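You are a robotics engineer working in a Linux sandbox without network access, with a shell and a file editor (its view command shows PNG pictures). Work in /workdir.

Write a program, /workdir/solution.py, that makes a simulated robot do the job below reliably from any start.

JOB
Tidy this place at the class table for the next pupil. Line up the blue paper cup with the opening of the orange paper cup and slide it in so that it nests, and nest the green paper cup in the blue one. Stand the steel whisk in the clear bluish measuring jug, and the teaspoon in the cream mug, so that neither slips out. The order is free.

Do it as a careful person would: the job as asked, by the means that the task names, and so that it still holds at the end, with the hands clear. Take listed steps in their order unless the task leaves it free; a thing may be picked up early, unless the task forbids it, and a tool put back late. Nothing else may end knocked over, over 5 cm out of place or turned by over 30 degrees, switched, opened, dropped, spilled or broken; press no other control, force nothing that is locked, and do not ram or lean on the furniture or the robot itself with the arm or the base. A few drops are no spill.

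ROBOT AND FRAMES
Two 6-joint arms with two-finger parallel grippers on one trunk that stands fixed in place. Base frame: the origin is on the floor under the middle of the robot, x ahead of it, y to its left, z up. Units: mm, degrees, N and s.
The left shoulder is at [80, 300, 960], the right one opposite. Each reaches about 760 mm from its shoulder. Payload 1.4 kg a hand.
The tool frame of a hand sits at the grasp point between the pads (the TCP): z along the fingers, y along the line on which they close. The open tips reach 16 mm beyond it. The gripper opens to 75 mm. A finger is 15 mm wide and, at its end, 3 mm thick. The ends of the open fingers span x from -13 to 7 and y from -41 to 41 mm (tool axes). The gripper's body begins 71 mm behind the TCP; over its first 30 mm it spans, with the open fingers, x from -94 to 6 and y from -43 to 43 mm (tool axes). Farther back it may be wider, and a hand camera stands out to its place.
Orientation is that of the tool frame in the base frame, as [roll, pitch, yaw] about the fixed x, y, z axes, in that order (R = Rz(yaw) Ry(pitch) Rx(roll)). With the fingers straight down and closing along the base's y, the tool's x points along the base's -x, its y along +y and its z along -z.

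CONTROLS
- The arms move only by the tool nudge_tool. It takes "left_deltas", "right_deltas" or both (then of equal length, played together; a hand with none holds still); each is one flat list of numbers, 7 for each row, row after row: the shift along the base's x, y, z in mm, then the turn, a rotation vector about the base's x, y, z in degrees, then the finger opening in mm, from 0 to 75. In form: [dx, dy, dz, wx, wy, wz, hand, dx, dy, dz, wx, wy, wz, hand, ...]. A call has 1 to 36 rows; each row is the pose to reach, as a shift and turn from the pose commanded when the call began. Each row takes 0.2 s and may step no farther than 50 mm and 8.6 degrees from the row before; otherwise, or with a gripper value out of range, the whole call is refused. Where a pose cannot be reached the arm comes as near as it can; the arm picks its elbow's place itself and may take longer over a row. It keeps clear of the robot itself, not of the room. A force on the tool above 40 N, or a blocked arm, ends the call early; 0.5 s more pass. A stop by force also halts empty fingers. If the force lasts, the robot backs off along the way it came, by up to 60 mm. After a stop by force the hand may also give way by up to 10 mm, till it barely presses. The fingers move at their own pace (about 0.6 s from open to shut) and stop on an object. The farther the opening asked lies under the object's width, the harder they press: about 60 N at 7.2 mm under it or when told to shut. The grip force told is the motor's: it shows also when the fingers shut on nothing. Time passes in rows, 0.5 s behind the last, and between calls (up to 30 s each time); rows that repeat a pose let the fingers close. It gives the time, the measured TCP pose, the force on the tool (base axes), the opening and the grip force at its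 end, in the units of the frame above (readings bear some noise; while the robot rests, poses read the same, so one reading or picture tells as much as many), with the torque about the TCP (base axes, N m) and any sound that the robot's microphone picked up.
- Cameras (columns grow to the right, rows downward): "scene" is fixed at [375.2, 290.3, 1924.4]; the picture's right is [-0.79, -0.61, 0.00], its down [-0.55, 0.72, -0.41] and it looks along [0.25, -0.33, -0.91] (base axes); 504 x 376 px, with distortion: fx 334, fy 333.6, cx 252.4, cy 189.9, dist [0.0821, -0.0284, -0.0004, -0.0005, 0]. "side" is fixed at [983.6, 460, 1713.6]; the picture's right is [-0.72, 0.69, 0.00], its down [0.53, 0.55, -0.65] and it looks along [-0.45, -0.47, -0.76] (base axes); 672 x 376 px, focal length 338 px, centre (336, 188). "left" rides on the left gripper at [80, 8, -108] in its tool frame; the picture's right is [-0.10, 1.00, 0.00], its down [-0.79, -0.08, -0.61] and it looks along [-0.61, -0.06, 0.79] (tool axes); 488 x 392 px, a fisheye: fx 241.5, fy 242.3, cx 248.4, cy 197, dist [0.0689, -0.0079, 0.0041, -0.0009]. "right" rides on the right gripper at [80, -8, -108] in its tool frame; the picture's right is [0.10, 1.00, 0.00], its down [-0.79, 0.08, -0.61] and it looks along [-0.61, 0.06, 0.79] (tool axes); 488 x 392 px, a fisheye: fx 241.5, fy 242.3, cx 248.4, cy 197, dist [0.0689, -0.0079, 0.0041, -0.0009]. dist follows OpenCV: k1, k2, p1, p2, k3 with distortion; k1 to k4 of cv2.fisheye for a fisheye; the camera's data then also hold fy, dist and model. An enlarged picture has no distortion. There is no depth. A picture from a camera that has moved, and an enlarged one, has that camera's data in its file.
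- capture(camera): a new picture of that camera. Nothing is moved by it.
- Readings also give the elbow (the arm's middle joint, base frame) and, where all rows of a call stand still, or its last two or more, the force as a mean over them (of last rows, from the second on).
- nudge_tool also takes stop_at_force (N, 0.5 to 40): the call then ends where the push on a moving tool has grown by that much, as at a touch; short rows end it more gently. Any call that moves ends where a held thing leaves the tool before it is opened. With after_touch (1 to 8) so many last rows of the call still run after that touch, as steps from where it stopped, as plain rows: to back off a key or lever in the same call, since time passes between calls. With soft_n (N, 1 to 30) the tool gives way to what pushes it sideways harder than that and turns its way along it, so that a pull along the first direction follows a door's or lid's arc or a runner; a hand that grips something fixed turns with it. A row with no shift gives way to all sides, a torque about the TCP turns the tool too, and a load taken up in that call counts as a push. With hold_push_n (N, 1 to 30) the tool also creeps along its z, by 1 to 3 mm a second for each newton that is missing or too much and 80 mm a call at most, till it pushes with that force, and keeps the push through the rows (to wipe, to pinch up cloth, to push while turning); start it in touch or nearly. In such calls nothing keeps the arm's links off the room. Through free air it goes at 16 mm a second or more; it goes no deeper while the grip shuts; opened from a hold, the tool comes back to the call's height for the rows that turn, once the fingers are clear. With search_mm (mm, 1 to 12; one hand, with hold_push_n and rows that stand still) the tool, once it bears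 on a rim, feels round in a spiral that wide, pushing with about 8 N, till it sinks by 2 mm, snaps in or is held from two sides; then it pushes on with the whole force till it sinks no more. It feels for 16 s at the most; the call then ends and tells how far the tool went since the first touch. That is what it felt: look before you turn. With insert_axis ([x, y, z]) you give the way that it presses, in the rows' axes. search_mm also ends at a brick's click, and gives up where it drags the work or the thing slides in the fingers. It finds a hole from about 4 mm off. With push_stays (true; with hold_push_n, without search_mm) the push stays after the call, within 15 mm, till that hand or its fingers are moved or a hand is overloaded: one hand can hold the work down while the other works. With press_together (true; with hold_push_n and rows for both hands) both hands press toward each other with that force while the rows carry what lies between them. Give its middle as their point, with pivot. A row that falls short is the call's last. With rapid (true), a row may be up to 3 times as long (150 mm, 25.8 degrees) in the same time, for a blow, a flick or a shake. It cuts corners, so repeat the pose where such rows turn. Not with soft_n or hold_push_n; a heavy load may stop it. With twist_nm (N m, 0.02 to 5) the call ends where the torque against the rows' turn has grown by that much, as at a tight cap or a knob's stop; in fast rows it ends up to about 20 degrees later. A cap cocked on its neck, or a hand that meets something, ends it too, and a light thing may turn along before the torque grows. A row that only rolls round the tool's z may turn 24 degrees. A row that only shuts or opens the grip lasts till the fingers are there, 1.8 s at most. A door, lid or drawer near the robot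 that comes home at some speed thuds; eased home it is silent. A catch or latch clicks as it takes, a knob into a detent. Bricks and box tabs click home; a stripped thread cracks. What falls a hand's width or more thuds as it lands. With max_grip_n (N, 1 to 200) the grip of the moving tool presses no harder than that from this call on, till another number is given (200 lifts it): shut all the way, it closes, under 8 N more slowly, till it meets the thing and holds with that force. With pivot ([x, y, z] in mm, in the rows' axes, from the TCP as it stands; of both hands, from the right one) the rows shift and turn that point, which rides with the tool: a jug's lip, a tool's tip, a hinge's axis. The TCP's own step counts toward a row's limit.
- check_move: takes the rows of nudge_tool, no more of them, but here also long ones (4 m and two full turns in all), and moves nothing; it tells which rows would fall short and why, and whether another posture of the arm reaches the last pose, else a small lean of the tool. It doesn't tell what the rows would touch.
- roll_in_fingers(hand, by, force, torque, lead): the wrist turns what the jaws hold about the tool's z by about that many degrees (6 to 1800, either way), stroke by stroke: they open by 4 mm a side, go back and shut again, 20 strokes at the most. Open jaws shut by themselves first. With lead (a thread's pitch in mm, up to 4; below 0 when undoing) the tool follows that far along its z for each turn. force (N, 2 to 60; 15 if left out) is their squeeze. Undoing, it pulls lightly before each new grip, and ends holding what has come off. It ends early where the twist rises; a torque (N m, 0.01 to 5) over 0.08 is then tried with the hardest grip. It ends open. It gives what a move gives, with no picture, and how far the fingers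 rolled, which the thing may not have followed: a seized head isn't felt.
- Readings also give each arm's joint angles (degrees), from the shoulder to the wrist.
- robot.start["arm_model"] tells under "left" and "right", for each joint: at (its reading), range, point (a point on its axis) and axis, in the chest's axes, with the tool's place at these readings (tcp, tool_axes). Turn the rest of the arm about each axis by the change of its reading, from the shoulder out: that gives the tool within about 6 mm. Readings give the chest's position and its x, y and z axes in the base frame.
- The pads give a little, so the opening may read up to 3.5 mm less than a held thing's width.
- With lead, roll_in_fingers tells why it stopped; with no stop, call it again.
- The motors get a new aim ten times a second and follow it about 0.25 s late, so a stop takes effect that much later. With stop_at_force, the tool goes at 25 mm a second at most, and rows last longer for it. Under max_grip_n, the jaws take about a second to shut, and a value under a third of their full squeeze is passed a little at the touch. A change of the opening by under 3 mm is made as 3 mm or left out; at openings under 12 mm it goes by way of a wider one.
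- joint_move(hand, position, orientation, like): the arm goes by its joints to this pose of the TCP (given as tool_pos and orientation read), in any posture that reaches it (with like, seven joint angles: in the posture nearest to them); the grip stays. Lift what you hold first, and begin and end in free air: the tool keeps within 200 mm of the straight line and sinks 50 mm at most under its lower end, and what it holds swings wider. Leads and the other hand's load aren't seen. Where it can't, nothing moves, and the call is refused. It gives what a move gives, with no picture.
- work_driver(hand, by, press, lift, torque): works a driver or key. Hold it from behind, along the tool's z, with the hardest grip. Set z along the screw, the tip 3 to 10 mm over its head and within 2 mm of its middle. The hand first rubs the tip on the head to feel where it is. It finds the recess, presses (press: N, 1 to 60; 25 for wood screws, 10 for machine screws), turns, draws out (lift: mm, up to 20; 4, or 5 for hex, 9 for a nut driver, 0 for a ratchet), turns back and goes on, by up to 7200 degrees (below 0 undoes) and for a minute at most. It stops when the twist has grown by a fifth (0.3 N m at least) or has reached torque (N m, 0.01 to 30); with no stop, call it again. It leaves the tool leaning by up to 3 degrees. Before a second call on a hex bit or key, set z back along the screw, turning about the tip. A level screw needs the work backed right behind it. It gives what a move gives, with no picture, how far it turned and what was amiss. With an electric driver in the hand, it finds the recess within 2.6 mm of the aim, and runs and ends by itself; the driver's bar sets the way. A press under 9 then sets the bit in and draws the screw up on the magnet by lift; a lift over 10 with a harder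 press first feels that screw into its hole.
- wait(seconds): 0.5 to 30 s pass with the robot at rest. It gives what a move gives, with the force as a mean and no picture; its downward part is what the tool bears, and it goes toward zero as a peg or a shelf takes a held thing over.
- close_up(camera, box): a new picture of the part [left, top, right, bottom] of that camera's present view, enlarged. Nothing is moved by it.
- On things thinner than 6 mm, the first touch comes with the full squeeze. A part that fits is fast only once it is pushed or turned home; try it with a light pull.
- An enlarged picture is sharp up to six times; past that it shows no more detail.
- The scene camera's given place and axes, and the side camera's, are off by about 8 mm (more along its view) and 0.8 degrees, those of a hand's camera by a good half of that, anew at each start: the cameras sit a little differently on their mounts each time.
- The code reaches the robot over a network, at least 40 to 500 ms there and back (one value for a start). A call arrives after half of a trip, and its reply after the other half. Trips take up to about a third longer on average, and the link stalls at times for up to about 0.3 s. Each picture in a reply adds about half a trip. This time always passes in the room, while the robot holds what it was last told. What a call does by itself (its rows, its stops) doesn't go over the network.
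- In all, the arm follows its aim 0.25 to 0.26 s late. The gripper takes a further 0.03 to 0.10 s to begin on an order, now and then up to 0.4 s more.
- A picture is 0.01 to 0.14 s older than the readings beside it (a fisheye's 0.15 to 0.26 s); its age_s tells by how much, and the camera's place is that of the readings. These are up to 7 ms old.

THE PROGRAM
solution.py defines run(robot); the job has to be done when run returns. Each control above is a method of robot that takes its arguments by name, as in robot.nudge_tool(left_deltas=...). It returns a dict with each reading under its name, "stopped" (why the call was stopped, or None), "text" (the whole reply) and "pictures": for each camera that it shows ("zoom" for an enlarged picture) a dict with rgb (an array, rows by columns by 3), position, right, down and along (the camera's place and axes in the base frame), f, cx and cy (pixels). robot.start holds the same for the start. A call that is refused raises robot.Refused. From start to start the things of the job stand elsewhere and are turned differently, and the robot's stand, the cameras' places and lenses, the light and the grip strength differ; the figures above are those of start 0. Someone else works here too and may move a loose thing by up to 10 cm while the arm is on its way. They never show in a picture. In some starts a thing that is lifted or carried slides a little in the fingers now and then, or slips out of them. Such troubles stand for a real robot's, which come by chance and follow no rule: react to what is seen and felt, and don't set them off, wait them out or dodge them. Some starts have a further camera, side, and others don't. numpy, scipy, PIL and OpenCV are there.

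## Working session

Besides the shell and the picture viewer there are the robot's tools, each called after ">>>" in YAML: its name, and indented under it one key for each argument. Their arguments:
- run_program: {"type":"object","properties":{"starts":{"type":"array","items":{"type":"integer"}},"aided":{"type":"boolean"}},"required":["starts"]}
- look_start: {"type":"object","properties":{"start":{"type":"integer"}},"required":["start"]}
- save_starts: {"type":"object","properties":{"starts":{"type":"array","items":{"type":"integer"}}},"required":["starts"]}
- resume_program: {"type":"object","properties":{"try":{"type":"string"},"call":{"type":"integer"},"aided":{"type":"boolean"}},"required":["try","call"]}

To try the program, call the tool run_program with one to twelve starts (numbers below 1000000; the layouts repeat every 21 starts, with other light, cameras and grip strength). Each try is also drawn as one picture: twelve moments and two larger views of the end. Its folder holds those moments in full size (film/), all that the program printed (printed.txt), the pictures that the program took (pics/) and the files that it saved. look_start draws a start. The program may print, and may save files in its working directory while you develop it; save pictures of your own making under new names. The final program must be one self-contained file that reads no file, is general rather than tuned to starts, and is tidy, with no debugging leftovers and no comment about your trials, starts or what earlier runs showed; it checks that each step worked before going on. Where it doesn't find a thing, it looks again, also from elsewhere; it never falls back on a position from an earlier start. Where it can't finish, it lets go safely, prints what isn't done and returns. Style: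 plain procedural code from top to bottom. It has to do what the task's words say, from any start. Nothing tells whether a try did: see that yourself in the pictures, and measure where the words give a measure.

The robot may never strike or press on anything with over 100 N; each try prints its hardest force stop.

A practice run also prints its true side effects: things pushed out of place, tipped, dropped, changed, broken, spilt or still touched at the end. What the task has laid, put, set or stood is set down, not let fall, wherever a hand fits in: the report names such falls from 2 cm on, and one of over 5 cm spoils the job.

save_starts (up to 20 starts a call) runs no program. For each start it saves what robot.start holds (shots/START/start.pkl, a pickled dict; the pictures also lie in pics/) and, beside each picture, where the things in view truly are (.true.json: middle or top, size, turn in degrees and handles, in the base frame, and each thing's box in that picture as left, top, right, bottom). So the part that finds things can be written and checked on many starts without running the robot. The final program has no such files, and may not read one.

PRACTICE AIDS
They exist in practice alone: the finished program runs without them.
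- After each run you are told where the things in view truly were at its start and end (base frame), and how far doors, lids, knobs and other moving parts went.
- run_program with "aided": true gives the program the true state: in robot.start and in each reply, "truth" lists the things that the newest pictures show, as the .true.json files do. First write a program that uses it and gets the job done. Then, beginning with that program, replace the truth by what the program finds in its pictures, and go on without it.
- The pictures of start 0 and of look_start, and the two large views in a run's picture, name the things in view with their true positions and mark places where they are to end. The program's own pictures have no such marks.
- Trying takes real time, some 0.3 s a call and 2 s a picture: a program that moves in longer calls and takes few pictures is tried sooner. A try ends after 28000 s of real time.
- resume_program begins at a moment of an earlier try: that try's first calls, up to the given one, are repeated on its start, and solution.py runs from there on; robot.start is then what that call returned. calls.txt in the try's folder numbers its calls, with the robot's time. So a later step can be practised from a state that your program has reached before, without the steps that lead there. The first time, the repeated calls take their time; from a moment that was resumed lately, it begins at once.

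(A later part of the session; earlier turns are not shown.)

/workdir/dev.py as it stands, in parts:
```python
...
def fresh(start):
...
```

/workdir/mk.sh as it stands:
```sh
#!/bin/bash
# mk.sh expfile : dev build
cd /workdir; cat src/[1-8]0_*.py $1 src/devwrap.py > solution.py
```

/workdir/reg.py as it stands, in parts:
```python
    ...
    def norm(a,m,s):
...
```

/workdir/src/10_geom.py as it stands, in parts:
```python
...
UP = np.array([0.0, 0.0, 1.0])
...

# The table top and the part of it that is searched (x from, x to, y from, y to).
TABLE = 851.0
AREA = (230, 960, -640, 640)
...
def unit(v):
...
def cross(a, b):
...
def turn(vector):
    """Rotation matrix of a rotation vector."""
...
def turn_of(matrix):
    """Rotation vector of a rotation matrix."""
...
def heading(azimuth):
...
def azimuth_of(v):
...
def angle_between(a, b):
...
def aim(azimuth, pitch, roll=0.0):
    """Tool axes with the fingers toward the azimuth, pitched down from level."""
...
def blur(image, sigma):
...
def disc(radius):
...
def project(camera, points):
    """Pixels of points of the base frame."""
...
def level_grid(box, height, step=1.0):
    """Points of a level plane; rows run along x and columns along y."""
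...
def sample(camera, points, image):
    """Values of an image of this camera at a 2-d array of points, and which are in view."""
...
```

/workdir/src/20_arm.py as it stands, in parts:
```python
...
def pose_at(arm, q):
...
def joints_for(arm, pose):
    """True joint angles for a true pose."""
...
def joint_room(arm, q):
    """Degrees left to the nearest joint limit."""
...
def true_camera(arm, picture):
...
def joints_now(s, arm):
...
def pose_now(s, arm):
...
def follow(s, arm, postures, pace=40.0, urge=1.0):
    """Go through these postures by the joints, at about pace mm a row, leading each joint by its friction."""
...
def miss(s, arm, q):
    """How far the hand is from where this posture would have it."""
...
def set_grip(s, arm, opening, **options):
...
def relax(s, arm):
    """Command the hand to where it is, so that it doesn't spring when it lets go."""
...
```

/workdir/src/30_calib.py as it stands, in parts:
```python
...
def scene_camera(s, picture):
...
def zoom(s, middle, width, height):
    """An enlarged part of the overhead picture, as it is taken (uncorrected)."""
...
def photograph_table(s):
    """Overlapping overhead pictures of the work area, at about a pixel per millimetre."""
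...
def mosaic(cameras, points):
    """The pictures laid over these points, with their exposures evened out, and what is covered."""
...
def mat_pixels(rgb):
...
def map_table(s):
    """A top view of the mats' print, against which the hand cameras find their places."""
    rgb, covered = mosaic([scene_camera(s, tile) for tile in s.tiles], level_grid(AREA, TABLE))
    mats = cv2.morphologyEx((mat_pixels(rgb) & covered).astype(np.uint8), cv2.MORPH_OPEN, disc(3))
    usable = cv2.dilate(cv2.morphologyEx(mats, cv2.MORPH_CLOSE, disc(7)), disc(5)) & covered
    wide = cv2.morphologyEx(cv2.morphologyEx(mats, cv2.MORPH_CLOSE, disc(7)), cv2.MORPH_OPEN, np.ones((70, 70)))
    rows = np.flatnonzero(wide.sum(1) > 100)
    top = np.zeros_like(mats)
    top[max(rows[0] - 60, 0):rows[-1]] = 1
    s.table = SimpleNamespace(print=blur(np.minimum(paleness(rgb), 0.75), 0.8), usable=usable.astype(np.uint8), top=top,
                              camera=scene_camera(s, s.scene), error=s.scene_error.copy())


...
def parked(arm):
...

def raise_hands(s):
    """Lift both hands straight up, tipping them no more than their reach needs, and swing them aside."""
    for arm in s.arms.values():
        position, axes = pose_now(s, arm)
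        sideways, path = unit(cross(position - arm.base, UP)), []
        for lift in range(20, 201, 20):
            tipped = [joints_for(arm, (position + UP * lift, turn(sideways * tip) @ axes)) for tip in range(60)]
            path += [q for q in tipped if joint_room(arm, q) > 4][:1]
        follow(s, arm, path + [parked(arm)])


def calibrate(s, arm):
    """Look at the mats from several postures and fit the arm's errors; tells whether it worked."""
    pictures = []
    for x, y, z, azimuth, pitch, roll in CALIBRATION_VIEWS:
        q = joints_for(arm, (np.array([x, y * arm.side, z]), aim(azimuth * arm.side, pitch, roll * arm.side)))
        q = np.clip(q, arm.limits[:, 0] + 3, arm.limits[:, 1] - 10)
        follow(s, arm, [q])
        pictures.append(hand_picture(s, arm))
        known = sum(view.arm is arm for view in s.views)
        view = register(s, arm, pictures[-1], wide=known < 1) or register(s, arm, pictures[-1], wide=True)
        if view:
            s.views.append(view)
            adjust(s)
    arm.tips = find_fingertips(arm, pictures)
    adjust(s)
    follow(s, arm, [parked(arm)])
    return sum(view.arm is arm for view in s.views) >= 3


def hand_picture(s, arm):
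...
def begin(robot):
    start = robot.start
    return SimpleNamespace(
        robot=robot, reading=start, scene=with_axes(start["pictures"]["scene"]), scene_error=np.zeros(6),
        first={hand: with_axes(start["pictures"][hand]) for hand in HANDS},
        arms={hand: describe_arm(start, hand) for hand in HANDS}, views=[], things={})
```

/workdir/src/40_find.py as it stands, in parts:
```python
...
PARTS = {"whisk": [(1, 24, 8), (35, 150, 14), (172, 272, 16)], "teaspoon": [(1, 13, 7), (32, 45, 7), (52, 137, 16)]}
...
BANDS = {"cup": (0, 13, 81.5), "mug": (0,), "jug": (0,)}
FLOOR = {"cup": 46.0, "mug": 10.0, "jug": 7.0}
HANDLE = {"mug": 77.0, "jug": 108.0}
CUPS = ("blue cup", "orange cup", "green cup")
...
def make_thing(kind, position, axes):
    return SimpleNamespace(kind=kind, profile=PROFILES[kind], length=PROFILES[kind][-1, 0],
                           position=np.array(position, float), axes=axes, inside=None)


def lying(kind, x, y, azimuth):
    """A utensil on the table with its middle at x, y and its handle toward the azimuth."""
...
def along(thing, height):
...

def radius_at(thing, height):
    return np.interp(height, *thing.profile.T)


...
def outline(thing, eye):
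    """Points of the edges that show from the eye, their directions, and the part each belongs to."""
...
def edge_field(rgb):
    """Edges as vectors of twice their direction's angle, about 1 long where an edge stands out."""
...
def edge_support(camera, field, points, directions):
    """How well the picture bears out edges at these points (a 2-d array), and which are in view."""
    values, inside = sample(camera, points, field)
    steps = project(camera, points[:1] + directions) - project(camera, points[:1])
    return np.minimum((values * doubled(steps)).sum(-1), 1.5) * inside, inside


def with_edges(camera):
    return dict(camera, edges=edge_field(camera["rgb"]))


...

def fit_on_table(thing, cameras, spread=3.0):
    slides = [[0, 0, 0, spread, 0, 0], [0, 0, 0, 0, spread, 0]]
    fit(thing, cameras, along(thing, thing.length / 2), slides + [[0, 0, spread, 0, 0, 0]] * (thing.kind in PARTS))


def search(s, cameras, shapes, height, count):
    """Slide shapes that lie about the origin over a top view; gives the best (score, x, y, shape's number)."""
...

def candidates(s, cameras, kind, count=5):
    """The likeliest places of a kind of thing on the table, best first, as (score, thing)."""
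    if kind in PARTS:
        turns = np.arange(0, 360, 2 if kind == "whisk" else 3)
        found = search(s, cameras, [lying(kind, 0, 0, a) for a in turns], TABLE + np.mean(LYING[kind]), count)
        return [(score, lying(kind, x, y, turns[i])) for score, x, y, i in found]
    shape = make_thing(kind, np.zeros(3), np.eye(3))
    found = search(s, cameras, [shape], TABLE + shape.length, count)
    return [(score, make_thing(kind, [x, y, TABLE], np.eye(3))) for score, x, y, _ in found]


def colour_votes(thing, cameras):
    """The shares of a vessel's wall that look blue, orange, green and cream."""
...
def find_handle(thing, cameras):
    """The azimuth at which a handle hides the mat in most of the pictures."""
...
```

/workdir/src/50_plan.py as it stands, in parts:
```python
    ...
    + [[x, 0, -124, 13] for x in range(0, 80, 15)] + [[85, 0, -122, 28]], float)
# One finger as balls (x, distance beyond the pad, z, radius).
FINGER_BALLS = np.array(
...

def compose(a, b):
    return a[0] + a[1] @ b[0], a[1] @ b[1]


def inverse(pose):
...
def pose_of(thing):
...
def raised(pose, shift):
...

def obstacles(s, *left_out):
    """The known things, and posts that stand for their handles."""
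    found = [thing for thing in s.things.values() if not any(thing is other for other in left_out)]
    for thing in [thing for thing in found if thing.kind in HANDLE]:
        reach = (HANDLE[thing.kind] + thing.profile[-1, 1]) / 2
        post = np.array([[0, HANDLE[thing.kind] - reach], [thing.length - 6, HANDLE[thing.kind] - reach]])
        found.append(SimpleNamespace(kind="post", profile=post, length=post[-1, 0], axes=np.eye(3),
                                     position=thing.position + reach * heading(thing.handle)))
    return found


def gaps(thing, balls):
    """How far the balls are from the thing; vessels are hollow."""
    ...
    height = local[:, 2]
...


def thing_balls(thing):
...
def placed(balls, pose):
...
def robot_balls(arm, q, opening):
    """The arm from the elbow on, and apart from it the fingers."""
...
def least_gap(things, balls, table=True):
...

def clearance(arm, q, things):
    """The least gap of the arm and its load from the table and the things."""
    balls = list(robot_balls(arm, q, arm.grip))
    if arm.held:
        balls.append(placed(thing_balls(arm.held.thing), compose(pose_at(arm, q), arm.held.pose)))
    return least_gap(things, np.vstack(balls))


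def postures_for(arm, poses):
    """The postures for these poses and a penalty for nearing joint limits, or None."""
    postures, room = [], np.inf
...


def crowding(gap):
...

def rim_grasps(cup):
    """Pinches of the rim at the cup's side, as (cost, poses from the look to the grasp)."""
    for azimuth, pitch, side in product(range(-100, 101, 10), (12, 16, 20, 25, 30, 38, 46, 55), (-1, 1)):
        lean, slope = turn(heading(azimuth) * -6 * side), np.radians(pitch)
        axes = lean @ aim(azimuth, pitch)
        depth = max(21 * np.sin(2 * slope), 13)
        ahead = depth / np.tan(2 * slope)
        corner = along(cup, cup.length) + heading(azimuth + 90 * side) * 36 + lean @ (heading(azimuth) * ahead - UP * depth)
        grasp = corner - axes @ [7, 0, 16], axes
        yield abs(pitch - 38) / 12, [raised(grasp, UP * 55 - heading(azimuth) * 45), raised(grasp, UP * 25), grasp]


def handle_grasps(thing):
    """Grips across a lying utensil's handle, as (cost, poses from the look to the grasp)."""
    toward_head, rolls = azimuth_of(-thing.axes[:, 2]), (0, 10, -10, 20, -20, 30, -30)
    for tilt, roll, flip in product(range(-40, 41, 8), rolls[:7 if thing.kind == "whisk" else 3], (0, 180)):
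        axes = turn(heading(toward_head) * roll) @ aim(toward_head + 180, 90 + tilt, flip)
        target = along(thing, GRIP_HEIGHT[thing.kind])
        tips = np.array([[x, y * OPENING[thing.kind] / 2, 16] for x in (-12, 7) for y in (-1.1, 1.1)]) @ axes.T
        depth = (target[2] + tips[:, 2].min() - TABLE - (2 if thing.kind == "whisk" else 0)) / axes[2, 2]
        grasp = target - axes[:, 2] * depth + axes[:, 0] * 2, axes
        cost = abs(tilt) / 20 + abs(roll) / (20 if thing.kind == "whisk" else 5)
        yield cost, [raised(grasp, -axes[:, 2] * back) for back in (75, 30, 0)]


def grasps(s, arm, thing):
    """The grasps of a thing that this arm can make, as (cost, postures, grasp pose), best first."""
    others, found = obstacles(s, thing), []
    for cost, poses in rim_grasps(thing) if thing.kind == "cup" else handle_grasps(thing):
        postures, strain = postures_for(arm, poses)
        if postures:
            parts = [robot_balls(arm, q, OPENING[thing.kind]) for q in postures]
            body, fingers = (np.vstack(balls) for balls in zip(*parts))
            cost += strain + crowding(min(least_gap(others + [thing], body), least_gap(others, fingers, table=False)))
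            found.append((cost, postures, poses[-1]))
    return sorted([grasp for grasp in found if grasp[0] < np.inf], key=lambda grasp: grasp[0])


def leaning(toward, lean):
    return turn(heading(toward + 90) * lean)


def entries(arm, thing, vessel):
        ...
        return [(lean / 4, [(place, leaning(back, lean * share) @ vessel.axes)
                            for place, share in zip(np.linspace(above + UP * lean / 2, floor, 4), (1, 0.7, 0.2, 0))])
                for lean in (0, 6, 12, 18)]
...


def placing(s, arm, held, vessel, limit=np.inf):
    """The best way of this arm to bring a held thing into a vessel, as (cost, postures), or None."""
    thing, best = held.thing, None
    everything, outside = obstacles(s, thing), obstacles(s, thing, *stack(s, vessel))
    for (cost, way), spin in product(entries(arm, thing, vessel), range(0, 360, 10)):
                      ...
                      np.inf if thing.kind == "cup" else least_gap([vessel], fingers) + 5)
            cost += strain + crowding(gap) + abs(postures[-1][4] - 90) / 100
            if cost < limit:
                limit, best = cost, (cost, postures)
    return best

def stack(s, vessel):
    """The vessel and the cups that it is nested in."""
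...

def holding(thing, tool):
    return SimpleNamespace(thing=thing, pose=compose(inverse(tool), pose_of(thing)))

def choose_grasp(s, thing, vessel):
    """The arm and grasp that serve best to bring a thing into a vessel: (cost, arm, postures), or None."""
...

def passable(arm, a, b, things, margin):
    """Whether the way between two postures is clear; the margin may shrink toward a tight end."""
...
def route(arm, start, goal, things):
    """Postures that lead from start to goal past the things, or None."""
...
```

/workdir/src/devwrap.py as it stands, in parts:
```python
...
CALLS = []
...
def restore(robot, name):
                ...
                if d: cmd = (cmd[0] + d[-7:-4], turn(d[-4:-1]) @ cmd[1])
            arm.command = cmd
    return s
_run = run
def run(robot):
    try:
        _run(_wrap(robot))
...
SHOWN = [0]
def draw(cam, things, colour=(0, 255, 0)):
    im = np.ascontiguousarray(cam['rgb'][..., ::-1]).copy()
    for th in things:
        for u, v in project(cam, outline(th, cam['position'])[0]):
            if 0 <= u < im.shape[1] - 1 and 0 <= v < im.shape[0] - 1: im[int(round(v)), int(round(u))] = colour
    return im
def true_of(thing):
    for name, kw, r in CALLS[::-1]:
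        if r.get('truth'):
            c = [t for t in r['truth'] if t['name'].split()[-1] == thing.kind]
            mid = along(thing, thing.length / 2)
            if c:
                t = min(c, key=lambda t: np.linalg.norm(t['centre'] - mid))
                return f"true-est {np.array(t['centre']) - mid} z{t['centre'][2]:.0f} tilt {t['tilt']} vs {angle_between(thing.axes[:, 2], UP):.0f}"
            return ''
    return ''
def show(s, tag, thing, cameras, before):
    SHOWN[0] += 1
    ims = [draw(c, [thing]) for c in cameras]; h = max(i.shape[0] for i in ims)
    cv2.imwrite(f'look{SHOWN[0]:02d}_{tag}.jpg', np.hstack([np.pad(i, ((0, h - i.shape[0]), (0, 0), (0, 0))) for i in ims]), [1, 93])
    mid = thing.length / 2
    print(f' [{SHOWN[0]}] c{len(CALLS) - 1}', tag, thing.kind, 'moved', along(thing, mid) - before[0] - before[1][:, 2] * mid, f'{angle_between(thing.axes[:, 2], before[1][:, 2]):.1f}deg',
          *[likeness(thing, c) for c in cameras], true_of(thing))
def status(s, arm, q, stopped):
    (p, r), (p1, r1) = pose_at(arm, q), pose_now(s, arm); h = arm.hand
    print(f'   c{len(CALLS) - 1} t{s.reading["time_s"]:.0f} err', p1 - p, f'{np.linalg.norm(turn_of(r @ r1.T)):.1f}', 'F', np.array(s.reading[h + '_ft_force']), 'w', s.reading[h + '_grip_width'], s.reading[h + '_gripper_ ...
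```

View /workdir/v/a.jpg

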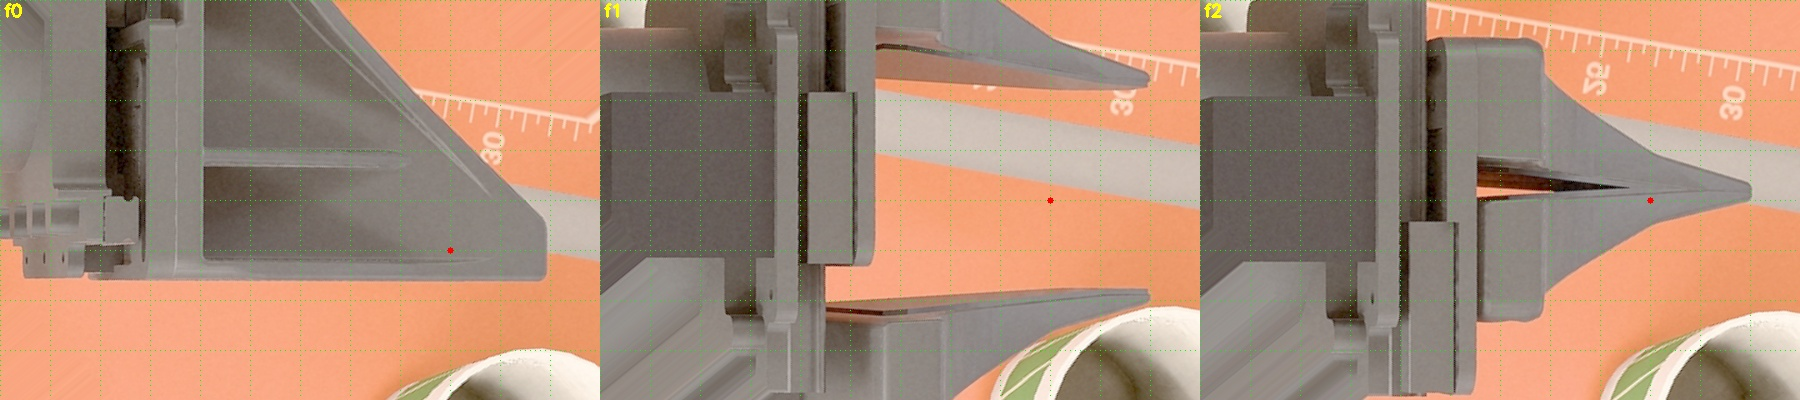

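```bash
cd /workdir && cp -r src src_bak1 && python3 - <<'E'
p='src/40_find.py'; t=open(p).read()
a=t.index('def with_edges('); b=t.index('def fit_on_table(')
t=t[:a]+'''def in_sight(thing, camera, points):
    """Which of the thing's points are hidden neither by the robot nor by another cup or the mug."""
    lines = camera["position"] - points
    distance = np.linalg.norm(lines, axis=1, keepdims=True)
    lines, offsets = (lines / distance)[:, None], camera["robot"][:, :3] - points[:, None]
    ahead = np.clip((offsets * lines).sum(-1), 0, distance - 60)
    clear = (np.linalg.norm(offsets - ahead[..., None] * lines, axis=-1) > camera["robot"][:, 3] + 1).all(1)
    path = points[:, None] + lines * np.minimum(np.arange(0, 300, 4), distance)[..., None]
    for other in camera["things"].values():
        if other is not thing and other.kind in ("cup", "mug"):
            x, y, z = np.moveaxis((path - other.position) @ other.axes, -1, 0)
            within, level = np.hypot(x, y) < radius_at(other, z), (z > 0) & (z < other.length)
            clear &= ~((within[:, 1:] != within[:, :-1]) & level[:, 1:]).any(1)
    return clear


def visible_outline(thing, camera):
    points, directions, parts = outline(thing, camera["position"])
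    shown = in_sight(thing, camera, points) & sample(camera, points[None], camera["edges"])[1][0]
    return points[shown], directions[shown], parts[shown]


def supports(thing, cameras):
    """How well the pictures bear out each visible part of the thing's outline: about 1 if it is there."""
    found = []
    for camera in cameras:
        points, directions, parts = visible_outline(thing, camera)
        if len(points):
            values = np.max([edge_support(dict(camera, cx=camera["cx"] + u, cy=camera["cy"] + v), camera["edges"],
                                          points[None], directions)[0]
                             for u, v in ((0, 0), (1, 1), (1, -1), (-1, 1), (-1, -1))], 0)
            found += [values[parts == i].mean() for i in np.unique(parts) if (parts == i).sum() >= 5]
    return np.array(found)


def likeness(thing, cameras):
    """The support that two thirds of the thing's visible parts reach; 0 if too few are visible."""
    values = supports(thing, cameras)
    return np.percentile(values, 33) if len(values) >= 3 else 0.0


def fit(thing, cameras, pivot, freedom):
    """Move the thing to where the pictures show it. Each row of freedom is a likely turn and shift."""
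    chance, freedom = np.random.default_rng(0), np.asarray(freedom, float)
    mean, cover = np.zeros(len(freedom)), np.eye(len(freedom))
    position, axes = thing.position, thing.axes
    for sigma in (4, 3, 2.5, 2, 1.5, 1, 1, 0.6, 0.6, 0.4):
        draws = np.vstack([mean, chance.multivariate_normal(mean, cover, 400)])
        steps = (draws - mean) @ freedom
        scores = -0.5 * (draws ** 2).sum(1)
        for camera in cameras:
            points, directions, _ = visible_outline(thing, camera)
            if len(points):
                levers = points - pivot - mean @ freedom[:, 3:]
                moved = points + steps[:, None, 3:] + np.cross(np.radians(steps[:, None, :3]), levers)
                scores += edge_support(camera, blur(camera["edges"], sigma), moved, directions).sum(1) * max(sigma, 1) / 2
        best = draws[np.argsort(-scores)[:25]]
        mean, cover = best.mean(0), np.cov(best.T) * 1.5 + np.eye(len(mean)) * 2e-4
        rotation, shift = turn((mean @ freedom)[:3]), (mean @ freedom)[3:]
        thing.position, thing.axes = pivot + shift + rotation @ (position - pivot), rotation @ axes


'''+t[b:]
t=t.replace('''    """How well the picture bears out edges at these points (a 2-d array), and which are in view."""''','''    """How well the picture bears out edges at these points (a 2-d array)."""''').replace('1.5) * inside, inside','1.5) * inside')
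open(p,'w').write(t)

p='src/50_plan.py'; t=open(p).read()
a=t.index('# One finger as balls'); b=t.index('def compose(')
t=t[:a]+'''# One finger as balls (x, distance beyond the pad, z, radius); its back edge slopes at 45 degrees.
FINGER_BALLS = np.array([[x, r, z, r] for z, r in ((14, 2), (8, 2.5), (0, 3.5), (-9, 4.5), (-20, 6), (-34, 9), (-54, 13))
                         for x in np.linspace(7 - r, z - 22 + r, 6)])
GRIP_HEIGHT = {"whisk": 215.0, "teaspoon": 110.0}
OPENING = {"cup": 40.0, "whisk": 44.0, "teaspoon": 26.0}


'''+t[b:]
a=t.index('def rim_grasps('); b=t.index('def leaning(')
t=t[:a]+'''def rim_grasps(cup):
    """Pinches of the rim at the cup's side, as (cost, poses: to look, near, to grasp)."""
    for azimuth, pitch, side in product(range(0, 360, 10), (12, 16, 20, 25, 30, 38, 46, 55), (-1, 1)):
        lean, slope = turn(heading(azimuth) * -6 * side), np.radians(pitch)
        axes = lean @ aim(azimuth, pitch)
        depth = max(21 * np.sin(2 * slope), 13)
        ahead = depth / np.tan(2 * slope)
        corner = UP * cup.length + heading(azimuth + 90 * side) * 36 + lean @ (heading(azimuth) * ahead - UP * depth)
        grasp = corner - axes @ [7, 0, 16], axes
        poses = [raised(grasp, UP * 55 - heading(azimuth) * 45), raised(grasp, UP * 28), grasp]
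        yield abs(pitch - 38) / 12, [compose(pose_of(cup), pose) for pose in poses]


def handle_grasps(thing):
    """Grips across a lying utensil's handle with the fingertips at the table, as (cost, poses) like rim_grasps."""
    toward_head, fine = azimuth_of(-thing.axes[:, 2]), thing.kind == "teaspoon"
    for tilt, roll, flip in product(range(-40, 41, 8), (0, 5, -5) if fine else (0, 10, -10), (0, 180)):
        axes = turn(heading(toward_head) * roll) @ aim(toward_head + 180, 90 + tilt, flip)
        target = along(thing, GRIP_HEIGHT[thing.kind])
        tips = np.array([[x, y * OPENING[thing.kind] / 2, 16] for x in (-6, 6) for y in (-1.1, 1.1)]) @ axes.T
        grasp = target - axes[:, 2] * (target[2] + tips[:, 2].min() - TABLE) / axes[2, 2], axes
        yield abs(tilt) / 24 + bool(roll), [raised(grasp, -axes[:, 2] * back) for back in (75, 28, 0)]


def grasp_plan(arm, thing, poses, others):
    """The postures to look, come near, grasp and lift, with a cost for tight spots; or None."""
    postures, strain = postures_for(arm, poses + [raised(poses[-1], UP * 28)])
    if not postures:
        return None
    body, fingers = (np.vstack(balls) for balls in zip(*[robot_balls(arm, q, OPENING[thing.kind]) for q in postures]))
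    gap = min(least_gap(others + [thing], body), least_gap(others, fingers, table=thing.kind == "cup"))
    return SimpleNamespace(cost=strain + crowding(gap), arm=arm, poses=poses, postures=postures) if gap > 0 else None


def grasps(s, thing, others):
    """The plans of all grasps of a thing that an arm can make, best first."""
    found = []
    for (cost, poses), arm in product(rim_grasps(thing) if thing.kind == "cup" else handle_grasps(thing), s.arms.values()):
        plan = grasp_plan(arm, thing, poses, others)
        if plan:
            plan.cost += cost
            found.append(plan)
    return sorted(found, key=lambda plan: plan.cost)


'''+t[b:]
a=t.index('def choose_grasp('); b=t.index('def passable(')
t=t[:a]+'''def choose_grasp(s, thing, vessel, lies_as, known, limit=9.0):
    """The grasp that serves best to bring a thing that lies as given into a vessel, or None."""
    best = None
    for plan in grasps(s, lies_as, obstacles(s, thing)):
        if plan.cost >= limit:
            break
        held = SimpleNamespace(thing=thing, pose=holding(lies_as, plan.poses[-1]).pose)
        key = (plan.arm.hand, *np.round(held.pose[1][:, 2] * 12))
        if key not in known:
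            known[key] = (placing(s, plan.arm, held, vessel) or [np.inf])[0]
        if plan.cost + known[key] < limit:
            best = plan
            limit = best.cost = plan.cost + known[key]
    return best


def resting_places(s, thing):
    """The thing as it could be put down on a free spot near the robot, as (effort, thing), easiest first."""
    others, middle, found = obstacles(s, thing), along(thing, thing.length / 2), []
    for ahead, y, spin in product((30, 90, 150), range(-300, 301, 60), range(0, 360, 30)):
        x = s.table.front + ahead
        there = lying(thing.kind, x, y, spin) if thing.kind in PARTS else make_thing("cup", [x, y, TABLE], turn(UP * spin))
        balls = placed(thing_balls(there), pose_of(there))
        if least_gap(others, balls, table=False) > 25 and balls[:, 0].min() > s.table.front - 30:
            effort = np.hypot(x - middle[0], y - middle[1]) / 300 + np.linalg.norm(turn_of(there.axes @ thing.axes.T)) / 300
            found.append((effort, there))
    return sorted(found, key=lambda place: place[0])


def choose_shift(s, thing, vessel, known, limit):
    """A grasp, and a plan to put the thing down elsewhere, after which it can be grasped better; or None."""
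    others, best = obstacles(s, thing), None
    firsts = grasps(s, thing, others)
    for effort, there in resting_places(s, thing):
        least = min(known.values(), default=0)
        change, legs = compose(pose_of(there), inverse(pose_of(thing))), []
        for first in firsts:
            if legs and first.cost >= min(legs)[0] or effort + first.cost + least % np.inf >= limit:
                break
            second = grasp_plan(first.arm, there, [compose(change, pose) for pose in first.poses], others)
            if second:
                legs.append((first.cost + second.cost, len(legs), first, second))
        if legs:
            cost, _, first, second = min(legs)
            after = choose_grasp(s, thing, vessel, there, known, min(limit - effort - cost, 9))
            if after:
                best, limit = (first, second), effort + cost + after.cost - 0.3
    return best


'''+t[b:]
t=t.replace("least = min(known.values(), default=0)\n","least = min([cost for cost in known.values() if cost < np.inf], default=0)\n").replace(" + least % np.inf >= limit"," + least >= limit")
open(p,'w').write(t)

p='src/30_calib.py'; t=open(p).read()
t=t.replace('''usable=usable.astype(np.uint8), top=top,
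                              camera''','''usable=usable.astype(np.uint8), top=top,
                              front=AREA[0] + rows[0], camera''')
open(p,'w').write(t)
E
cat > tplan.py <<'E'
exec(open('dev.py').read())
def truth_things(truth):
    things={}; cups=list(CUPS)
    for t in truth:
        n=t['name']
        if n=='paper cup': things[cups.pop(0)]=make_thing('cup',[*t['centre'][:2],TABLE],np.eye(3))
        if n in('mug','measuring jug'):
            k=n.split()[-1]; c=np.array(t['centre'])-(19 if k=='mug' else 15)*heading(t['yaw']); things[k]=make_thing(k,[c[0],c[1],TABLE],np.eye(3)); things[k].handle=t['yaw']
        if n in PARTS: things[n]=lying(n,*t['centre'][:2],t['yaw']+180)
    return things
def layout(n):
    s=fresh(pickle.load(open(f'shots/{n}/start.pkl','rb')))
    tr=json.load(open(f'shots/{n}/pics/000_scene.true.json')); tr=tr['things'] if isinstance(tr,dict) else tr
    s.things=truth_things(tr); s.table=SimpleNamespace(front=min(t['centre'][0] for t in tr if t['name']=='baking mat')-250); s.clutter=[]; return s
if __name__=='__main__':
  for n in range(int(sys.argv[1]),int(sys.argv[2])):
    s=layout(n); out=[]; t0=time.time()
    if len(s.things)<7: print(n,list(s.things)); continue
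    for a,b in (('blue cup','orange cup'),('green cup','blue cup'),('teaspoon','mug'),('whisk','jug')):
        th,v=s.things[a],s.things[b]; known={}; r=choose_grasp(s,th,v,th,known); pre=''
        if not r or r.cost>2.5:
            sh=choose_shift(s,th,v,known,r.cost-0.5 if r else 15)
            if sh:
                pre=f"[{r.cost if r else 99:.1f} {sh[0].arm.hand[0]} {sh[0].cost:.1f}+{sh[1].cost:.1f}] "
                th.position,th.axes=compose(sh[1].poses[-1],holding(th,sh[0].poses[-1]).pose); r=choose_grasp(s,th,v,th,known)
        if r:
            arm=r.arm; p=r.poses[-1]; w=placing(s,arm,holding(th,p),v); p2=pose_at(arm,w[1][-1]); th.position,th.axes=compose(p2,holding(th,p).pose)
            if th.kind=='cup': th.position=v.position+UP*34
            out.append(f"{a[:2]} {pre}{arm.hand[0]} {r.cost:.1f}({w[0]:.1f}) p{-np.degrees(np.arcsin(p[1][2,2])):.0f}>{-np.degrees(np.arcsin(p2[1][2,2])):.0f}"+(f" L{angle_between(th.axes[:,2],UP):.0f}" if th.kind!='cup' else ''))
        else: out.append(a[:2]+' NONE')
    print(n,s.table.front,' | '.join(out),round(time.time()-t0),flush=True)
E
export OMP_NUM_THREADS=1; (python3 tplan.py 0 10 > v/p0.txt 2>&1 & python3 tplan.py 10 20 > v/p1.txt 2>&1; wait); cat v/p0.txt v/p1.txt
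```

```text
0 400.0 bl l 0.7(0.0) p30>30 | gr l 0.7(0.0) p30>30 | te [2.9 l 0.3+0.0] l 1.0(0.7) p82>4 L30 | wh [99.0 r 0.0+0.0] r 0.0(0.0) p90>1 L26 5
1 450.0 bl r 1.1(0.0) p25>25 | gr l 1.5(0.0) p20>20 | te [99.0 r 1.7+0.0] r 1.9(0.9) p74>9 L30 | wh r 1.3(0.3) p80>-12 L26 4
2 400.0 bl l 1.5(0.0) p20>20 | gr l 1.9(0.0) p16>16 | te l 1.9(0.6) p81>4 L30 | wh r 1.0(0.0) p80>-18 L26 2
3 400.0 bl l 0.2(0.2) p38>38 | gr l 1.5(0.0) p20>20 | te l 1.3(0.7) p74>10 L30 | wh r 0.0(0.0) p90>1 L26 1
4 450.0 bl r 0.7(0.0) p30>30 | gr [2.8 l 0.7+0.0] r 1.1(0.0) p25>25 | te [6.4 r 1.7+0.0] r 1.6(1.0) p74>9 L30 | wh r 1.3(0.3) p80>-12 L26 49
/workdir/tplan.py:29: RuntimeWarning: invalid value encountered in arcsin
  out.append(f"{a[:2]} {pre}{arm.hand[0]} {r.cost:.1f}({w[0]:.1f}) p{-np.degrees(np.arcsin(p[1][2,2])):.0f}>{-np.degrees(np.arcsin(p2[1][2,2])):.0f}"+(f" L{angle_between(th.axes[:,2],UP):.0f}" if th.kind!='cup' else ''))
5 350.0 bl l 0.0(0.0) p38>38 | gr l 0.0(0.0) p38>38 | te r 1.0(0.5) pnan>6 L30 | wh r 0.0(0.0) p90>1 L26 2
6 450.0 bl l 0.7(0.0) p30>30 | gr l 1.1(0.0) p25>25 | te [99.0 r 1.7+0.0] l 1.3(0.6) p74>3 L30 | wh r 1.6(0.3) p77>-24 L26 6
7 450.0 bl l 0.7(0.0) p30>30 | gr l 1.1(0.0) p25>25 | te [99.0 r 1.7+0.0] l 1.3(0.6) p74>3 L30 | wh r 1.6(0.3) p77>-24 L26 6
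8 450.0 bl l 0.7(0.0) p30>30 | gr l 1.1(0.0) p25>25 | te [99.0 l 2.0+1.0] l 1.1(0.4) p74>3 L30 | wh r 1.0(0.0) p80>-18 L26 8
9 400.0 bl l 0.0(0.0) p38>38 | gr l 0.7(0.0) p30>30 | te [4.6 l 1.0+0.0] l 1.5(0.9) p82>4 L30 | wh r 0.0(0.0) p90>-18 L26 4
10 350.0 bl l 0.0(0.0) p38>38 | gr l 0.0(0.0) p38>38 | te [5.0 r 1.7+0.0] r 1.1(0.7) p82>17 L30 | wh r 0.8(0.5) p82>-4 L26 4
11 450.0 bl l 0.7(0.0) p30>30 | gr l 0.8(0.1) p30>30 | te [99.0 l 1.7+0.0] r 1.2(0.5) p74>8 L30 | wh r 2.4(0.3) p77>-24 L26 8
12 400.0 bl l 0.0(0.0) p38>38 | gr l 0.0(0.0) p38>38 | te [8.0 r 1.3+0.0] l 1.8(0.7) p58>11 L30 | wh [99.0 r 0.0+0.0] r 0.0(0.0) p90>-18 L26 12
13 450.0 bl r 1.1(0.0) p25>25 | gr l 1.5(0.0) p20>20 | te [99.0 r 1.7+0.0] r 2.0(0.9) p74>9 L30 | wh r 1.3(0.3) p80>-12 L26 5
14 400.0 bl r 0.7(0.0) p30>30 | gr l 0.7(0.0) p30>30 | te [5.1 r 1.7+0.0] r 1.0(0.8) p82>17 L30 | wh r 1.3(0.3) p80>-12 L26 3
15 400.0 bl l 1.9(0.0) p16>16 | gr l 2.7(0.1) p12>12 | te l 1.7(1.0) p74>6 L30 | wh r 0.5(0.2) p82>-24 L26 27
16 400.0 bl l 0.0(0.0) p38>38 | gr l 0.0(0.0) p38>38 | te [99.0 r 1.7+0.0] r 1.3(1.0) p82>4 L30 | wh r 0.0(0.0) p90>1 L26 6
17 400.0 bl r 0.7(0.0) p30>30 | gr l 0.7(0.0) p30>30 | te [5.1 r 1.7+0.0] r 1.0(0.8) p82>17 L30 | wh r 1.3(0.3) p80>-12 L26 4
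18 400.0 bl l 0.0(0.0) p38>38 | gr l 1.1(0.0) p25>25 | te l 1.6(0.9) p82>4 L30 | wh r 0.2(0.2) p90>-12 L26 2
19 400.0 bl r 0.0(0.0) p38>38 | gr l 1.1(0.0) p25>25 | te [99.0 r 2.5+0.0] r 1.5(1.2) p90>2 L30 | wh r 0.8(0.0) p82>-11 L26 6
```

```bash
cd /workdir && python3 - <<'E'
p='src/40_find.py'; t=open(p).read()
t=t.replace('''                           position=np.array(position, float), axes=axes, inside=None)
''','''                           position=np.array(position, float), axes=axes, inside=None, seen=False, handle=0.0)


def make_post(position, radius, height):
    return SimpleNamespace(kind="post", profile=np.array([[0, radius], [height, radius]]), length=height,
                           position=position, axes=np.eye(3))
''')
t=t.replace('''def radius_at(''','''def middle_of(thing):
    return along(thing, thing.length / 2)


def apart(a, b):
    return np.hypot(*(a - b)[:2])


def radius_at(''')
t=t.replace('if other is not thing and other.kind in','if other is not thing and other.seen and other.kind in')
t=t.replace('fit(thing, cameras, along(thing, thing.length / 2),','fit(thing, cameras, middle_of(thing),')
t=t.replace('def candidates(s, cameras, kind, count=5):','def candidates(s, cameras, kind, rise, count=6):')
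t=t.replace('''    found = search(s, cameras, [shape], TABLE + shape.length, count)
    return [(score, make_thing(kind, [x, y, TABLE], np.eye(3)))''','''    found = search(s, cameras, [shape], TABLE + rise + shape.length, count)
    return [(score, make_thing(kind, [x, y, TABLE + rise], np.eye(3)))''')
t=t.replace('FLOOR = {"cup": 46.0','FLOOR = {"cup": 34.0')
t+='''

def find_clutter(s, cameras):
    """Posts that stand for the big things on the mats that are no part of the job."""
    step, height = 2, 75
    rgb, covered = mosaic(cameras, level_grid(AREA, TABLE + 50, step))
    mats = cv2.morphologyEx(mat_pixels(rgb) * s.table.top[::step, ::step], cv2.MORPH_OPEN, disc(5))
    within = cv2.fillConvexPoly(np.zeros_like(mats), cv2.convexHull(cv2.findNonZero(mats)), 1)
    blobs = cv2.morphologyEx(within * (covered & ~mat_pixels(rgb)), cv2.MORPH_OPEN, disc(24))
    circles = [cv2.minEnclosingCircle(edge) for edge in cv2.findContours(blobs, cv2.RETR_EXTERNAL, cv2.CHAIN_APPROX_NONE)[0]]
    posts = [make_post(np.array([AREA[0] + row * step, AREA[2] + column * step, TABLE]), radius * step + 5, height)
             for (column, row), radius in circles if radius * step < 120]
    return [post for post in posts if all(apart(post.position, middle_of(thing)) > 80 for thing in s.things.values())]
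'''
open(p,'w').write(t)

p='src/50_plan.py'; t=open(p).read()
a=t.index('def obstacles('); b=t.index('def gaps(')
t=t[:a]+'''def obstacles(s, *left_out):
    """The known things, with posts that stand for their handles."""
    found = [thing for thing in s.things.values() if not any(thing is other for other in left_out)]
    for thing in [thing for thing in found if thing.kind in HANDLE]:
        reach = (HANDLE[thing.kind] + thing.profile[-1, 1]) / 2
        found.append(make_post(thing.position + reach * heading(thing.handle), HANDLE[thing.kind] - reach, thing.length - 6))
    return found + s.clutter


'''+t[b:]
a=t.index('def clearance('); b=t.index('def postures_for(')
t=t[:a]+'''def clearance(arm, q, things):
    """The least gap of the arm and its load from the table and the things, and of the load from the trunk."""
    balls = np.vstack(robot_balls(arm, q, arm.grip))
    if not arm.held:
        return least_gap(things, balls)
    load = placed(thing_balls(arm.held.thing), compose(pose_at(arm, q), arm.held.pose))
    return min(least_gap(things, np.vstack([balls, load])), (load[:, 0] - load[:, 3]).min() - TRUNK_FRONT)


'''+t[b:]
t=t.replace('GRIP_HEIGHT = {','TRUNK_FRONT = 150.0\nGRIP_HEIGHT = {')
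t=t.replace('np.linspace(above + UP * lean / 2, floor, 4)','np.linspace(above + UP * lean / 2, floor + UP * 11, 4)')
t=t.replace('''def placing(s, arm, held, vessel, limit=np.inf):''','''def placing(s, arm, held, vessel, near=None):''').replace('''    thing, best = held.thing, None
    everything''','''    thing, best, limit = held.thing, None, np.inf
    everything''').replace('''abs(postures[-1][4] - 90) / 100
''','''abs(postures[-1][4] - 90) / 100
            cost += 0 if near is None else np.abs(postures[0] - near).max() / 60
''')
a=t.index('def stack('); b=t.index('def holding(')
t=t[:a]+'''def stack(s, thing):
    """The things that are nested with this one, from the outermost to the innermost."""
    while thing.inside:
        thing = thing.inside
    group = []
    while thing:
        group.append(thing)
        thing = next((other for other in s.things.values() if other.inside is thing), None)
    return group


'''+t[b:]
t=t.replace('obstacles(s, thing), along(thing, thing.length / 2), []','obstacles(s, thing), middle_of(thing), []')
open(p,'w').write(t)

p='src/30_calib.py'; t=open(p).read()
a=t.index('def raise_hands('); b=t.index('def calibrate(')
t=t[:a]+'''def raise_hand(s, arm):
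    """Lift a hand straight up, tipping it no more than its reach needs, and swing it aside."""
    position, axes = pose_now(s, arm)
    sideways, path = unit(cross(position - arm.base, UP)), []
    for lift in range(20, 201, 20):
        tipped = [joints_for(arm, (position + UP * lift, turn(sideways * tip) @ axes)) for tip in range(60)]
        path += [q for q in tipped if joint_room(arm, q) > 4][:1]
    follow(s, arm, path + [parked(arm)])


'''+t[b:]
t=t.replace("views=[], things={})","views=[], glimpses=[], clutter=[],\n        things={name: make_thing(name.split()[-1], np.zeros(3), np.eye(3)) for name in NAMES})")
t=t.replace('''        pictures.append(hand_picture(s, arm))
''','''        pictures.append(hand_picture(s, arm))
        s.glimpses.append((arm, pictures[-1]))
''')
open(p,'w').write(t)
p='src/10_geom.py'; t=open(p).read()
t=t.replace('''# The table top and''','''# What goes into what, in the order of work.
STEPS = (("blue cup", "orange cup"), ("green cup", "blue cup"), ("teaspoon", "mug"), ("whisk", "jug"))
NAMES = ("blue cup", "orange cup", "green cup", "jug", "mug", "whisk", "teaspoon")

# The table top and''')
open(p,'w').write(t)
E
cat > src/60_tasks.py <<'E'


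# ---------------------------------------------------------------- looking

# The likeness above which a thing counts as seen.
SURE = 0.62


def prepared(s, camera):
    """The picture with its edges, and with what may hide things in it."""
    robot = [balls for hand, arm in s.arms.items()
             for balls in robot_balls(arm, joints_now(s, arm), s.reading[hand + "_grip_width"])]
    return dict(camera, edges=edge_field(camera["rgb"]), robot=np.vstack(robot), things=s.things)


def look(s, arm, middle):
    """The hand camera's picture and a close overhead one."""
    own = true_camera(arm, hand_picture(s, arm))
    scene = scene_camera(s, s.scene)
    size = np.array([400, 300]) * scene["f"] / np.linalg.norm(middle - scene["position"])
    return [prepared(s, own), prepared(s, scene_camera(s, zoom(s, project(scene, middle), *size)))]


def topmost(group):
    return [thing for thing in group if thing.kind == group[0].kind][-1]


def located(s, thing, cameras):
    """Correct the place of a thing, with all that is nested with it; tells whether the pictures show it there."""
    group = stack(s, thing)
    top = topmost(group)
    before = pose_of(top)
    fit_on_table(top, cameras)
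    for other in group:
        other.position = other.position + (top.position - before[0]) * (other is not top)
    show(s, 'located', top, cameras, before) #DBG
    return likeness(top, cameras) > SURE


def find(s, thing, above, beside):
    """Search the table for a thing, with all that is in it; tells whether it was found."""
    group = stack(s, thing)
    top, last = topmost(group), [pose_of(member) for member in group]
    colour = next((i for i, name in enumerate(CUPS) if s.things[name] is top), None)
    start, options = top.position, []
    for score, guess in candidates(s, above, top.kind, FLOOR["cup"] * (len(group) - 1) * (top.kind == "cup")):
        if not any(other.seen and apart(middle_of(other), middle_of(guess)) < 45 for other in s.things.values()):
            if colour is not None:
                votes = colour_votes(guess, above + beside)
                score += votes[colour] - np.delete(votes, colour).max()
            options.append((score + 0.3 * (apart(guess.position, start) < 130), guess))
    for _, guess in sorted(options, key=lambda option: -option[0])[:3]:
        for member, (position, _) in zip(group, last):
            member.position, member.seen = position + guess.position - start, True
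        top.axes = guess.axes
        if located(s, thing, above):
            return True
    for member, pose in zip(group, last):
        (member.position, member.axes), member.seen = pose, False
    return False


def survey(s):
    """Look over the table from above, and find anew whatever is no longer where it was."""
    s.tiles = photograph_table(s)
    above = [prepared(s, scene_camera(s, tile)) for tile in s.tiles]
    beside = [true_camera(arm, picture) for arm, picture in s.glimpses]
    loose = [thing for thing in s.things.values()
             if not thing.inside and not any(arm.held and arm.held.thing is thing for arm in s.arms.values())]
    for thing in loose:
        if thing.seen and not located(s, thing, above):
            for member in stack(s, thing):
                member.seen = False
    for thing in loose:
        if not thing.seen and find(s, thing, above, beside) and thing.kind in HANDLE:
            thing.handle = find_handle(thing, above + beside)
    s.clutter = find_clutter(s, above)
    survey_report(s, above) #DBG


# ---------------------------------------------------------------- handling

GRIP_FORCE = {"cup": 15, "whisk": 45, "teaspoon": 35}
# How far below the table the soft arm is sent, so that the fingertips surely rest on it.
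PRESS = {"cup": 0.0, "whisk": 2.0, "teaspoon": 14.0}


def travel(s, arm, goal):
    """Go to a posture past all things; tells whether the arm got there."""
    path = route(arm, joints_now(s, arm), goal, obstacles(s, arm.held and arm.held.thing))
    return path is not None and not any(follow(s, arm, [q], 28 if arm.held else 40) for q in path)


def park(s, arm):
    if miss(s, arm, parked(arm)) > 40 and not travel(s, arm, parked(arm)):
        raise_hand(s, arm)


def still_holding(s, arm):
    """Whether the load is still between the fingers; if not, it has to be searched for."""
    if arm.held and s.reading[arm.hand + "_grip_width"] < 1.0:
        print("  lost load", s.reading["stopped"]) #DBG
        thing = arm.held.thing
        thing.position, thing.axes = compose(pose_now(s, arm), arm.held.pose)
        thing.seen, arm.held = False, None
    return arm.held is not None


def look_at_load(s, arm):
    """Measure how the load sits in the fingers; gives the pictures."""
    thing, tool = arm.held.thing, pose_now(s, arm)
    thing.position, thing.axes = expected = compose(tool, arm.held.pose)
    cameras = look(s, arm, (tool[0] + middle_of(thing)) / 2)
    x, y, z = tool[1].T
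    still = np.zeros(3)
    freedom = np.array([np.r_[y * 6, still], np.r_[x * 2, still], np.r_[z * 2, still],
                        np.r_[still, x * 3], np.r_[still, y * 1.5], np.r_[still, z * 3]])
    fit(thing, cameras, tool[0] + z * 10, freedom)
    show(s, 'held', thing, cameras, expected) #DBG
    arm.held = holding(thing, tool)
    return cameras


def pressed(arm, plan, kind):
    return joints_for(arm, raised(plan.poses[-1], -UP * PRESS[kind]))


def pick(s, thing, plan):
    """Approach, look, grasp and lift; tells whether the thing is in the hand."""
    arm = plan.arm
    arm.grip = OPENING[thing.kind]
    if not travel(s, arm, plan.postures[0]):
        return False
    for stage in (1, 2):
        before = pose_of(thing)
        if located(s, thing, look(s, arm, middle_of(thing))):
            change = compose(pose_of(thing), inverse(before))
            plan.poses = [compose(change, pose) for pose in plan.poses]
            stopped = reach(s, arm, joints_for(arm, plan.poses[stage]), 12, 3)
            status(s, arm, joints_for(arm, plan.poses[stage]), stopped) #DBG
            if not stopped:
                continue
        follow(s, arm, [joints_for(arm, plan.poses[0])], 12)
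        return False
    if PRESS[thing.kind]:
        follow(s, arm, [pressed(arm, plan, thing.kind)], 5)
        status(s, arm, joints_for(arm, plan.poses[2]), 'pressed') #DBG
    set_grip(s, arm, 0, max_grip_n=GRIP_FORCE[thing.kind])
    status(s, arm, joints_for(arm, plan.poses[2]), 'closed') #DBG
    arm.held = holding(thing, pose_now(s, arm))
    follow(s, arm, [joints_for(arm, raised(plan.poses[-1], UP * 28))], 8)
    if not still_holding(s, arm):
        return False
    look_at_load(s, arm)
    return True


def let_go(s, arm, away):
    """Open the fingers where the hand is, and draw it back by this shift."""
    relax(s, arm)
    set_grip(s, arm, s.reading[arm.hand + "_grip_width"] + 20)
    arm.held = None
    pose = pose_now(s, arm)
    follow(s, arm, [joints_for(arm, raised(pose, away * share)) for share in (0.5, 1)], 10)


def put_down(s, plan):
    """Set the load on the table at the grasp pose of this plan."""
    arm, thing = plan.arm, plan.arm.held.thing
    if travel(s, arm, plan.postures[-1]) and still_holding(s, arm):
        follow(s, arm, [joints_for(arm, raised(plan.poses[-1], -UP * 5))], 8)
        status(s, arm, plan.postures[2], 'down') #DBG
        thing.position, thing.axes = compose(plan.poses[-1], arm.held.pose)
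        thing.seen = False
        let_go(s, arm, (plan.poses[1][0] - plan.poses[2][0]) * 1.5)


def put_in(s, arm, vessel):
    """Carry the load over the vessel, look at both, lower it in and let go."""
    thing = arm.held.thing
    way = placing(s, arm, arm.held, vessel)
    if not (way and travel(s, arm, way[1][0]) and still_holding(s, arm)):
        return False
    if not located(s, vessel, look_at_load(s, arm)):
        return False
    way = placing(s, arm, arm.held, vessel, joints_now(s, arm))
    if not (way and travel(s, arm, way[1][0])):
        return False
    postures = way[1]
    stopped = reach(s, arm, postures[0], 10, 4) or follow(s, arm, postures[1:], 10)
    status(s, arm, postures[-1], stopped) #DBG
    look_at_load(s, arm) #DBG
    tool = pose_now(s, arm)
    let_go(s, arm, UP * 35 if thing.kind == "cup" else -tool[1][:, 2] * 55)
    thing.inside = vessel
    if thing.kind == "cup":
        thing.position, thing.axes = along(vessel, FLOOR["cup"]), vessel.axes
    show(s, 'left', thing, look(s, arm, tool[0]), pose_of(thing)) #DBG
    return True


def attempt(s, thing, vessel):
    """One try at a step: put the thing in its vessel, or lay it out better for that."""
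    known = {}
    plan = choose_grasp(s, thing, vessel, thing, known)
    shift = None
    if not plan or plan.cost > 2.5 and thing.kind != "cup":
        shift = choose_shift(s, thing, vessel, known, plan.cost - 0.5 if plan else 15)
    print(thing.kind, plan and (round(plan.cost, 1), plan.arm.hand), shift and (round(shift[0].cost, 1), shift[0].arm.hand, shift[1].poses[-1][0])) #DBG
    if shift:
        if pick(s, thing, shift[0]):
            put_down(s, shift[1])
    elif plan and pick(s, thing, plan):
        put_in(s, plan.arm, vessel)
E
python3 - <<'E'
p='/workdir/src/devwrap.py'; t=open(p).read()
t=t.replace('''            arm.command = cmd
    return s''','''            arm.command = cmd
    if not hasattr(s, 'glimpses'):
        s.glimpses = [(v.arm, v.picture) for v in s.views]; s.clutter = []
        s.things = {name: make_thing(name.split()[-1], np.zeros(3), np.eye(3)) for name in NAMES}; map_table(s)
    return s''')
a=t.index('def draw('); b=t.index('def true_of(')
t=t[:a]+'''def draw(cam, things, colour=(0, 255, 0)):
    im = np.ascontiguousarray(cam['rgb'][..., ::-1]).copy()
    for th in things:
        for pts, c in ((outline(th, cam['position'])[0], (255, 0, 255)), (visible_outline(th, cam)[0], colour)):
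            for u, v in project(cam, pts):
                if 0 <= u < im.shape[1] - 2 and 0 <= v < im.shape[0] - 2: im[int(round(v)), int(round(u))] = c
    return im
'''+t[b:]
a=t.index('def true_of('); b=t.index('def status(')
t=t[:a]+'''def true_of(thing):
    for name, kw, r in CALLS[:-9:-1]:
        c = [t for t in r.get('truth') or [] if t['name'].split()[-1] == thing.kind]
        mid = middle_of(thing) - heading(thing.handle) * -{'mug': 19, 'jug': 15}.get(thing.kind, 0)
        if c:
            t = min(c, key=lambda t: np.linalg.norm(t['centre'] - mid))
            return f"T{np.round(np.array(t['centre']) - mid).astype(int)} z{t['centre'][2]:.0f} t{t['tilt']}/{angle_between(thing.axes[:, 2], UP):.0f}"
    return ''
LOG = open('log.txt', 'w')
def log(*a): print(*a, file=LOG, flush=True)
def show(s, tag, thing, cameras, before):
    mid = thing.length / 2
    if len(cameras) <= 2:
        SHOWN[0] += 1
        ims = [draw(c, [thing]) for c in cameras]; h = max(i.shape[0] for i in ims)
        cv2.imwrite(f'look{SHOWN[0]:02d}_{tag}.jpg', np.hstack([np.pad(i, ((0, h - i.shape[0]), (0, 0), (0, 0))) for i in ims]), [1, 93])
    log(f' [{SHOWN[0]}]' if len(cameras) <= 2 else '    ~', f'c{len(CALLS) - 1}', tag, thing.kind, 'mv', along(thing, mid) - before[0] - before[1][:, 2] * mid, f'{angle_between(thing.axes[:, 2], before[1][:, 2]):.1f}d L{likeness(thing, cameras):.2f}',
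          *([supports(thing, [c]) for c in cameras] if len(cameras) <= 2 else []), true_of(thing))
def survey_report(s, above):
    log(f'SURVEY c{len(CALLS) - 1}', 'unseen', [n for n, t in s.things.items() if not t.seen], 'clutter', [(p.position[:2], round(p.profile[0, 1])) for p in s.clutter])
'''+t[b:]
t=t.replace("    print(f'   c{len(CALLS) - 1} t{s","    log(f'   c{len(CALLS) - 1} t{s")
open(p,'w').write(t)
E
sed -i 's/print("  lost load"/log("  lost load"/; s/    print(thing.kind, plan and/    log("PLAN", thing.kind, plan and/' src/60_tasks.py
cat > src/exp5.py <<'E'
def run(robot):
    s=restore(robot,'/workdir/runs/006_start0/state2.pkl')
    for a,b in STEPS[2:]:
        for k in range(3):
            survey(s)
            attempt(s,s.things[a],s.things[b])
            for arm in s.arms.values(): park(s,arm)
            if s.things[a].inside: break
    survey(s)
E
./mk.sh src/exp5.py
```

```text
(no output)
```

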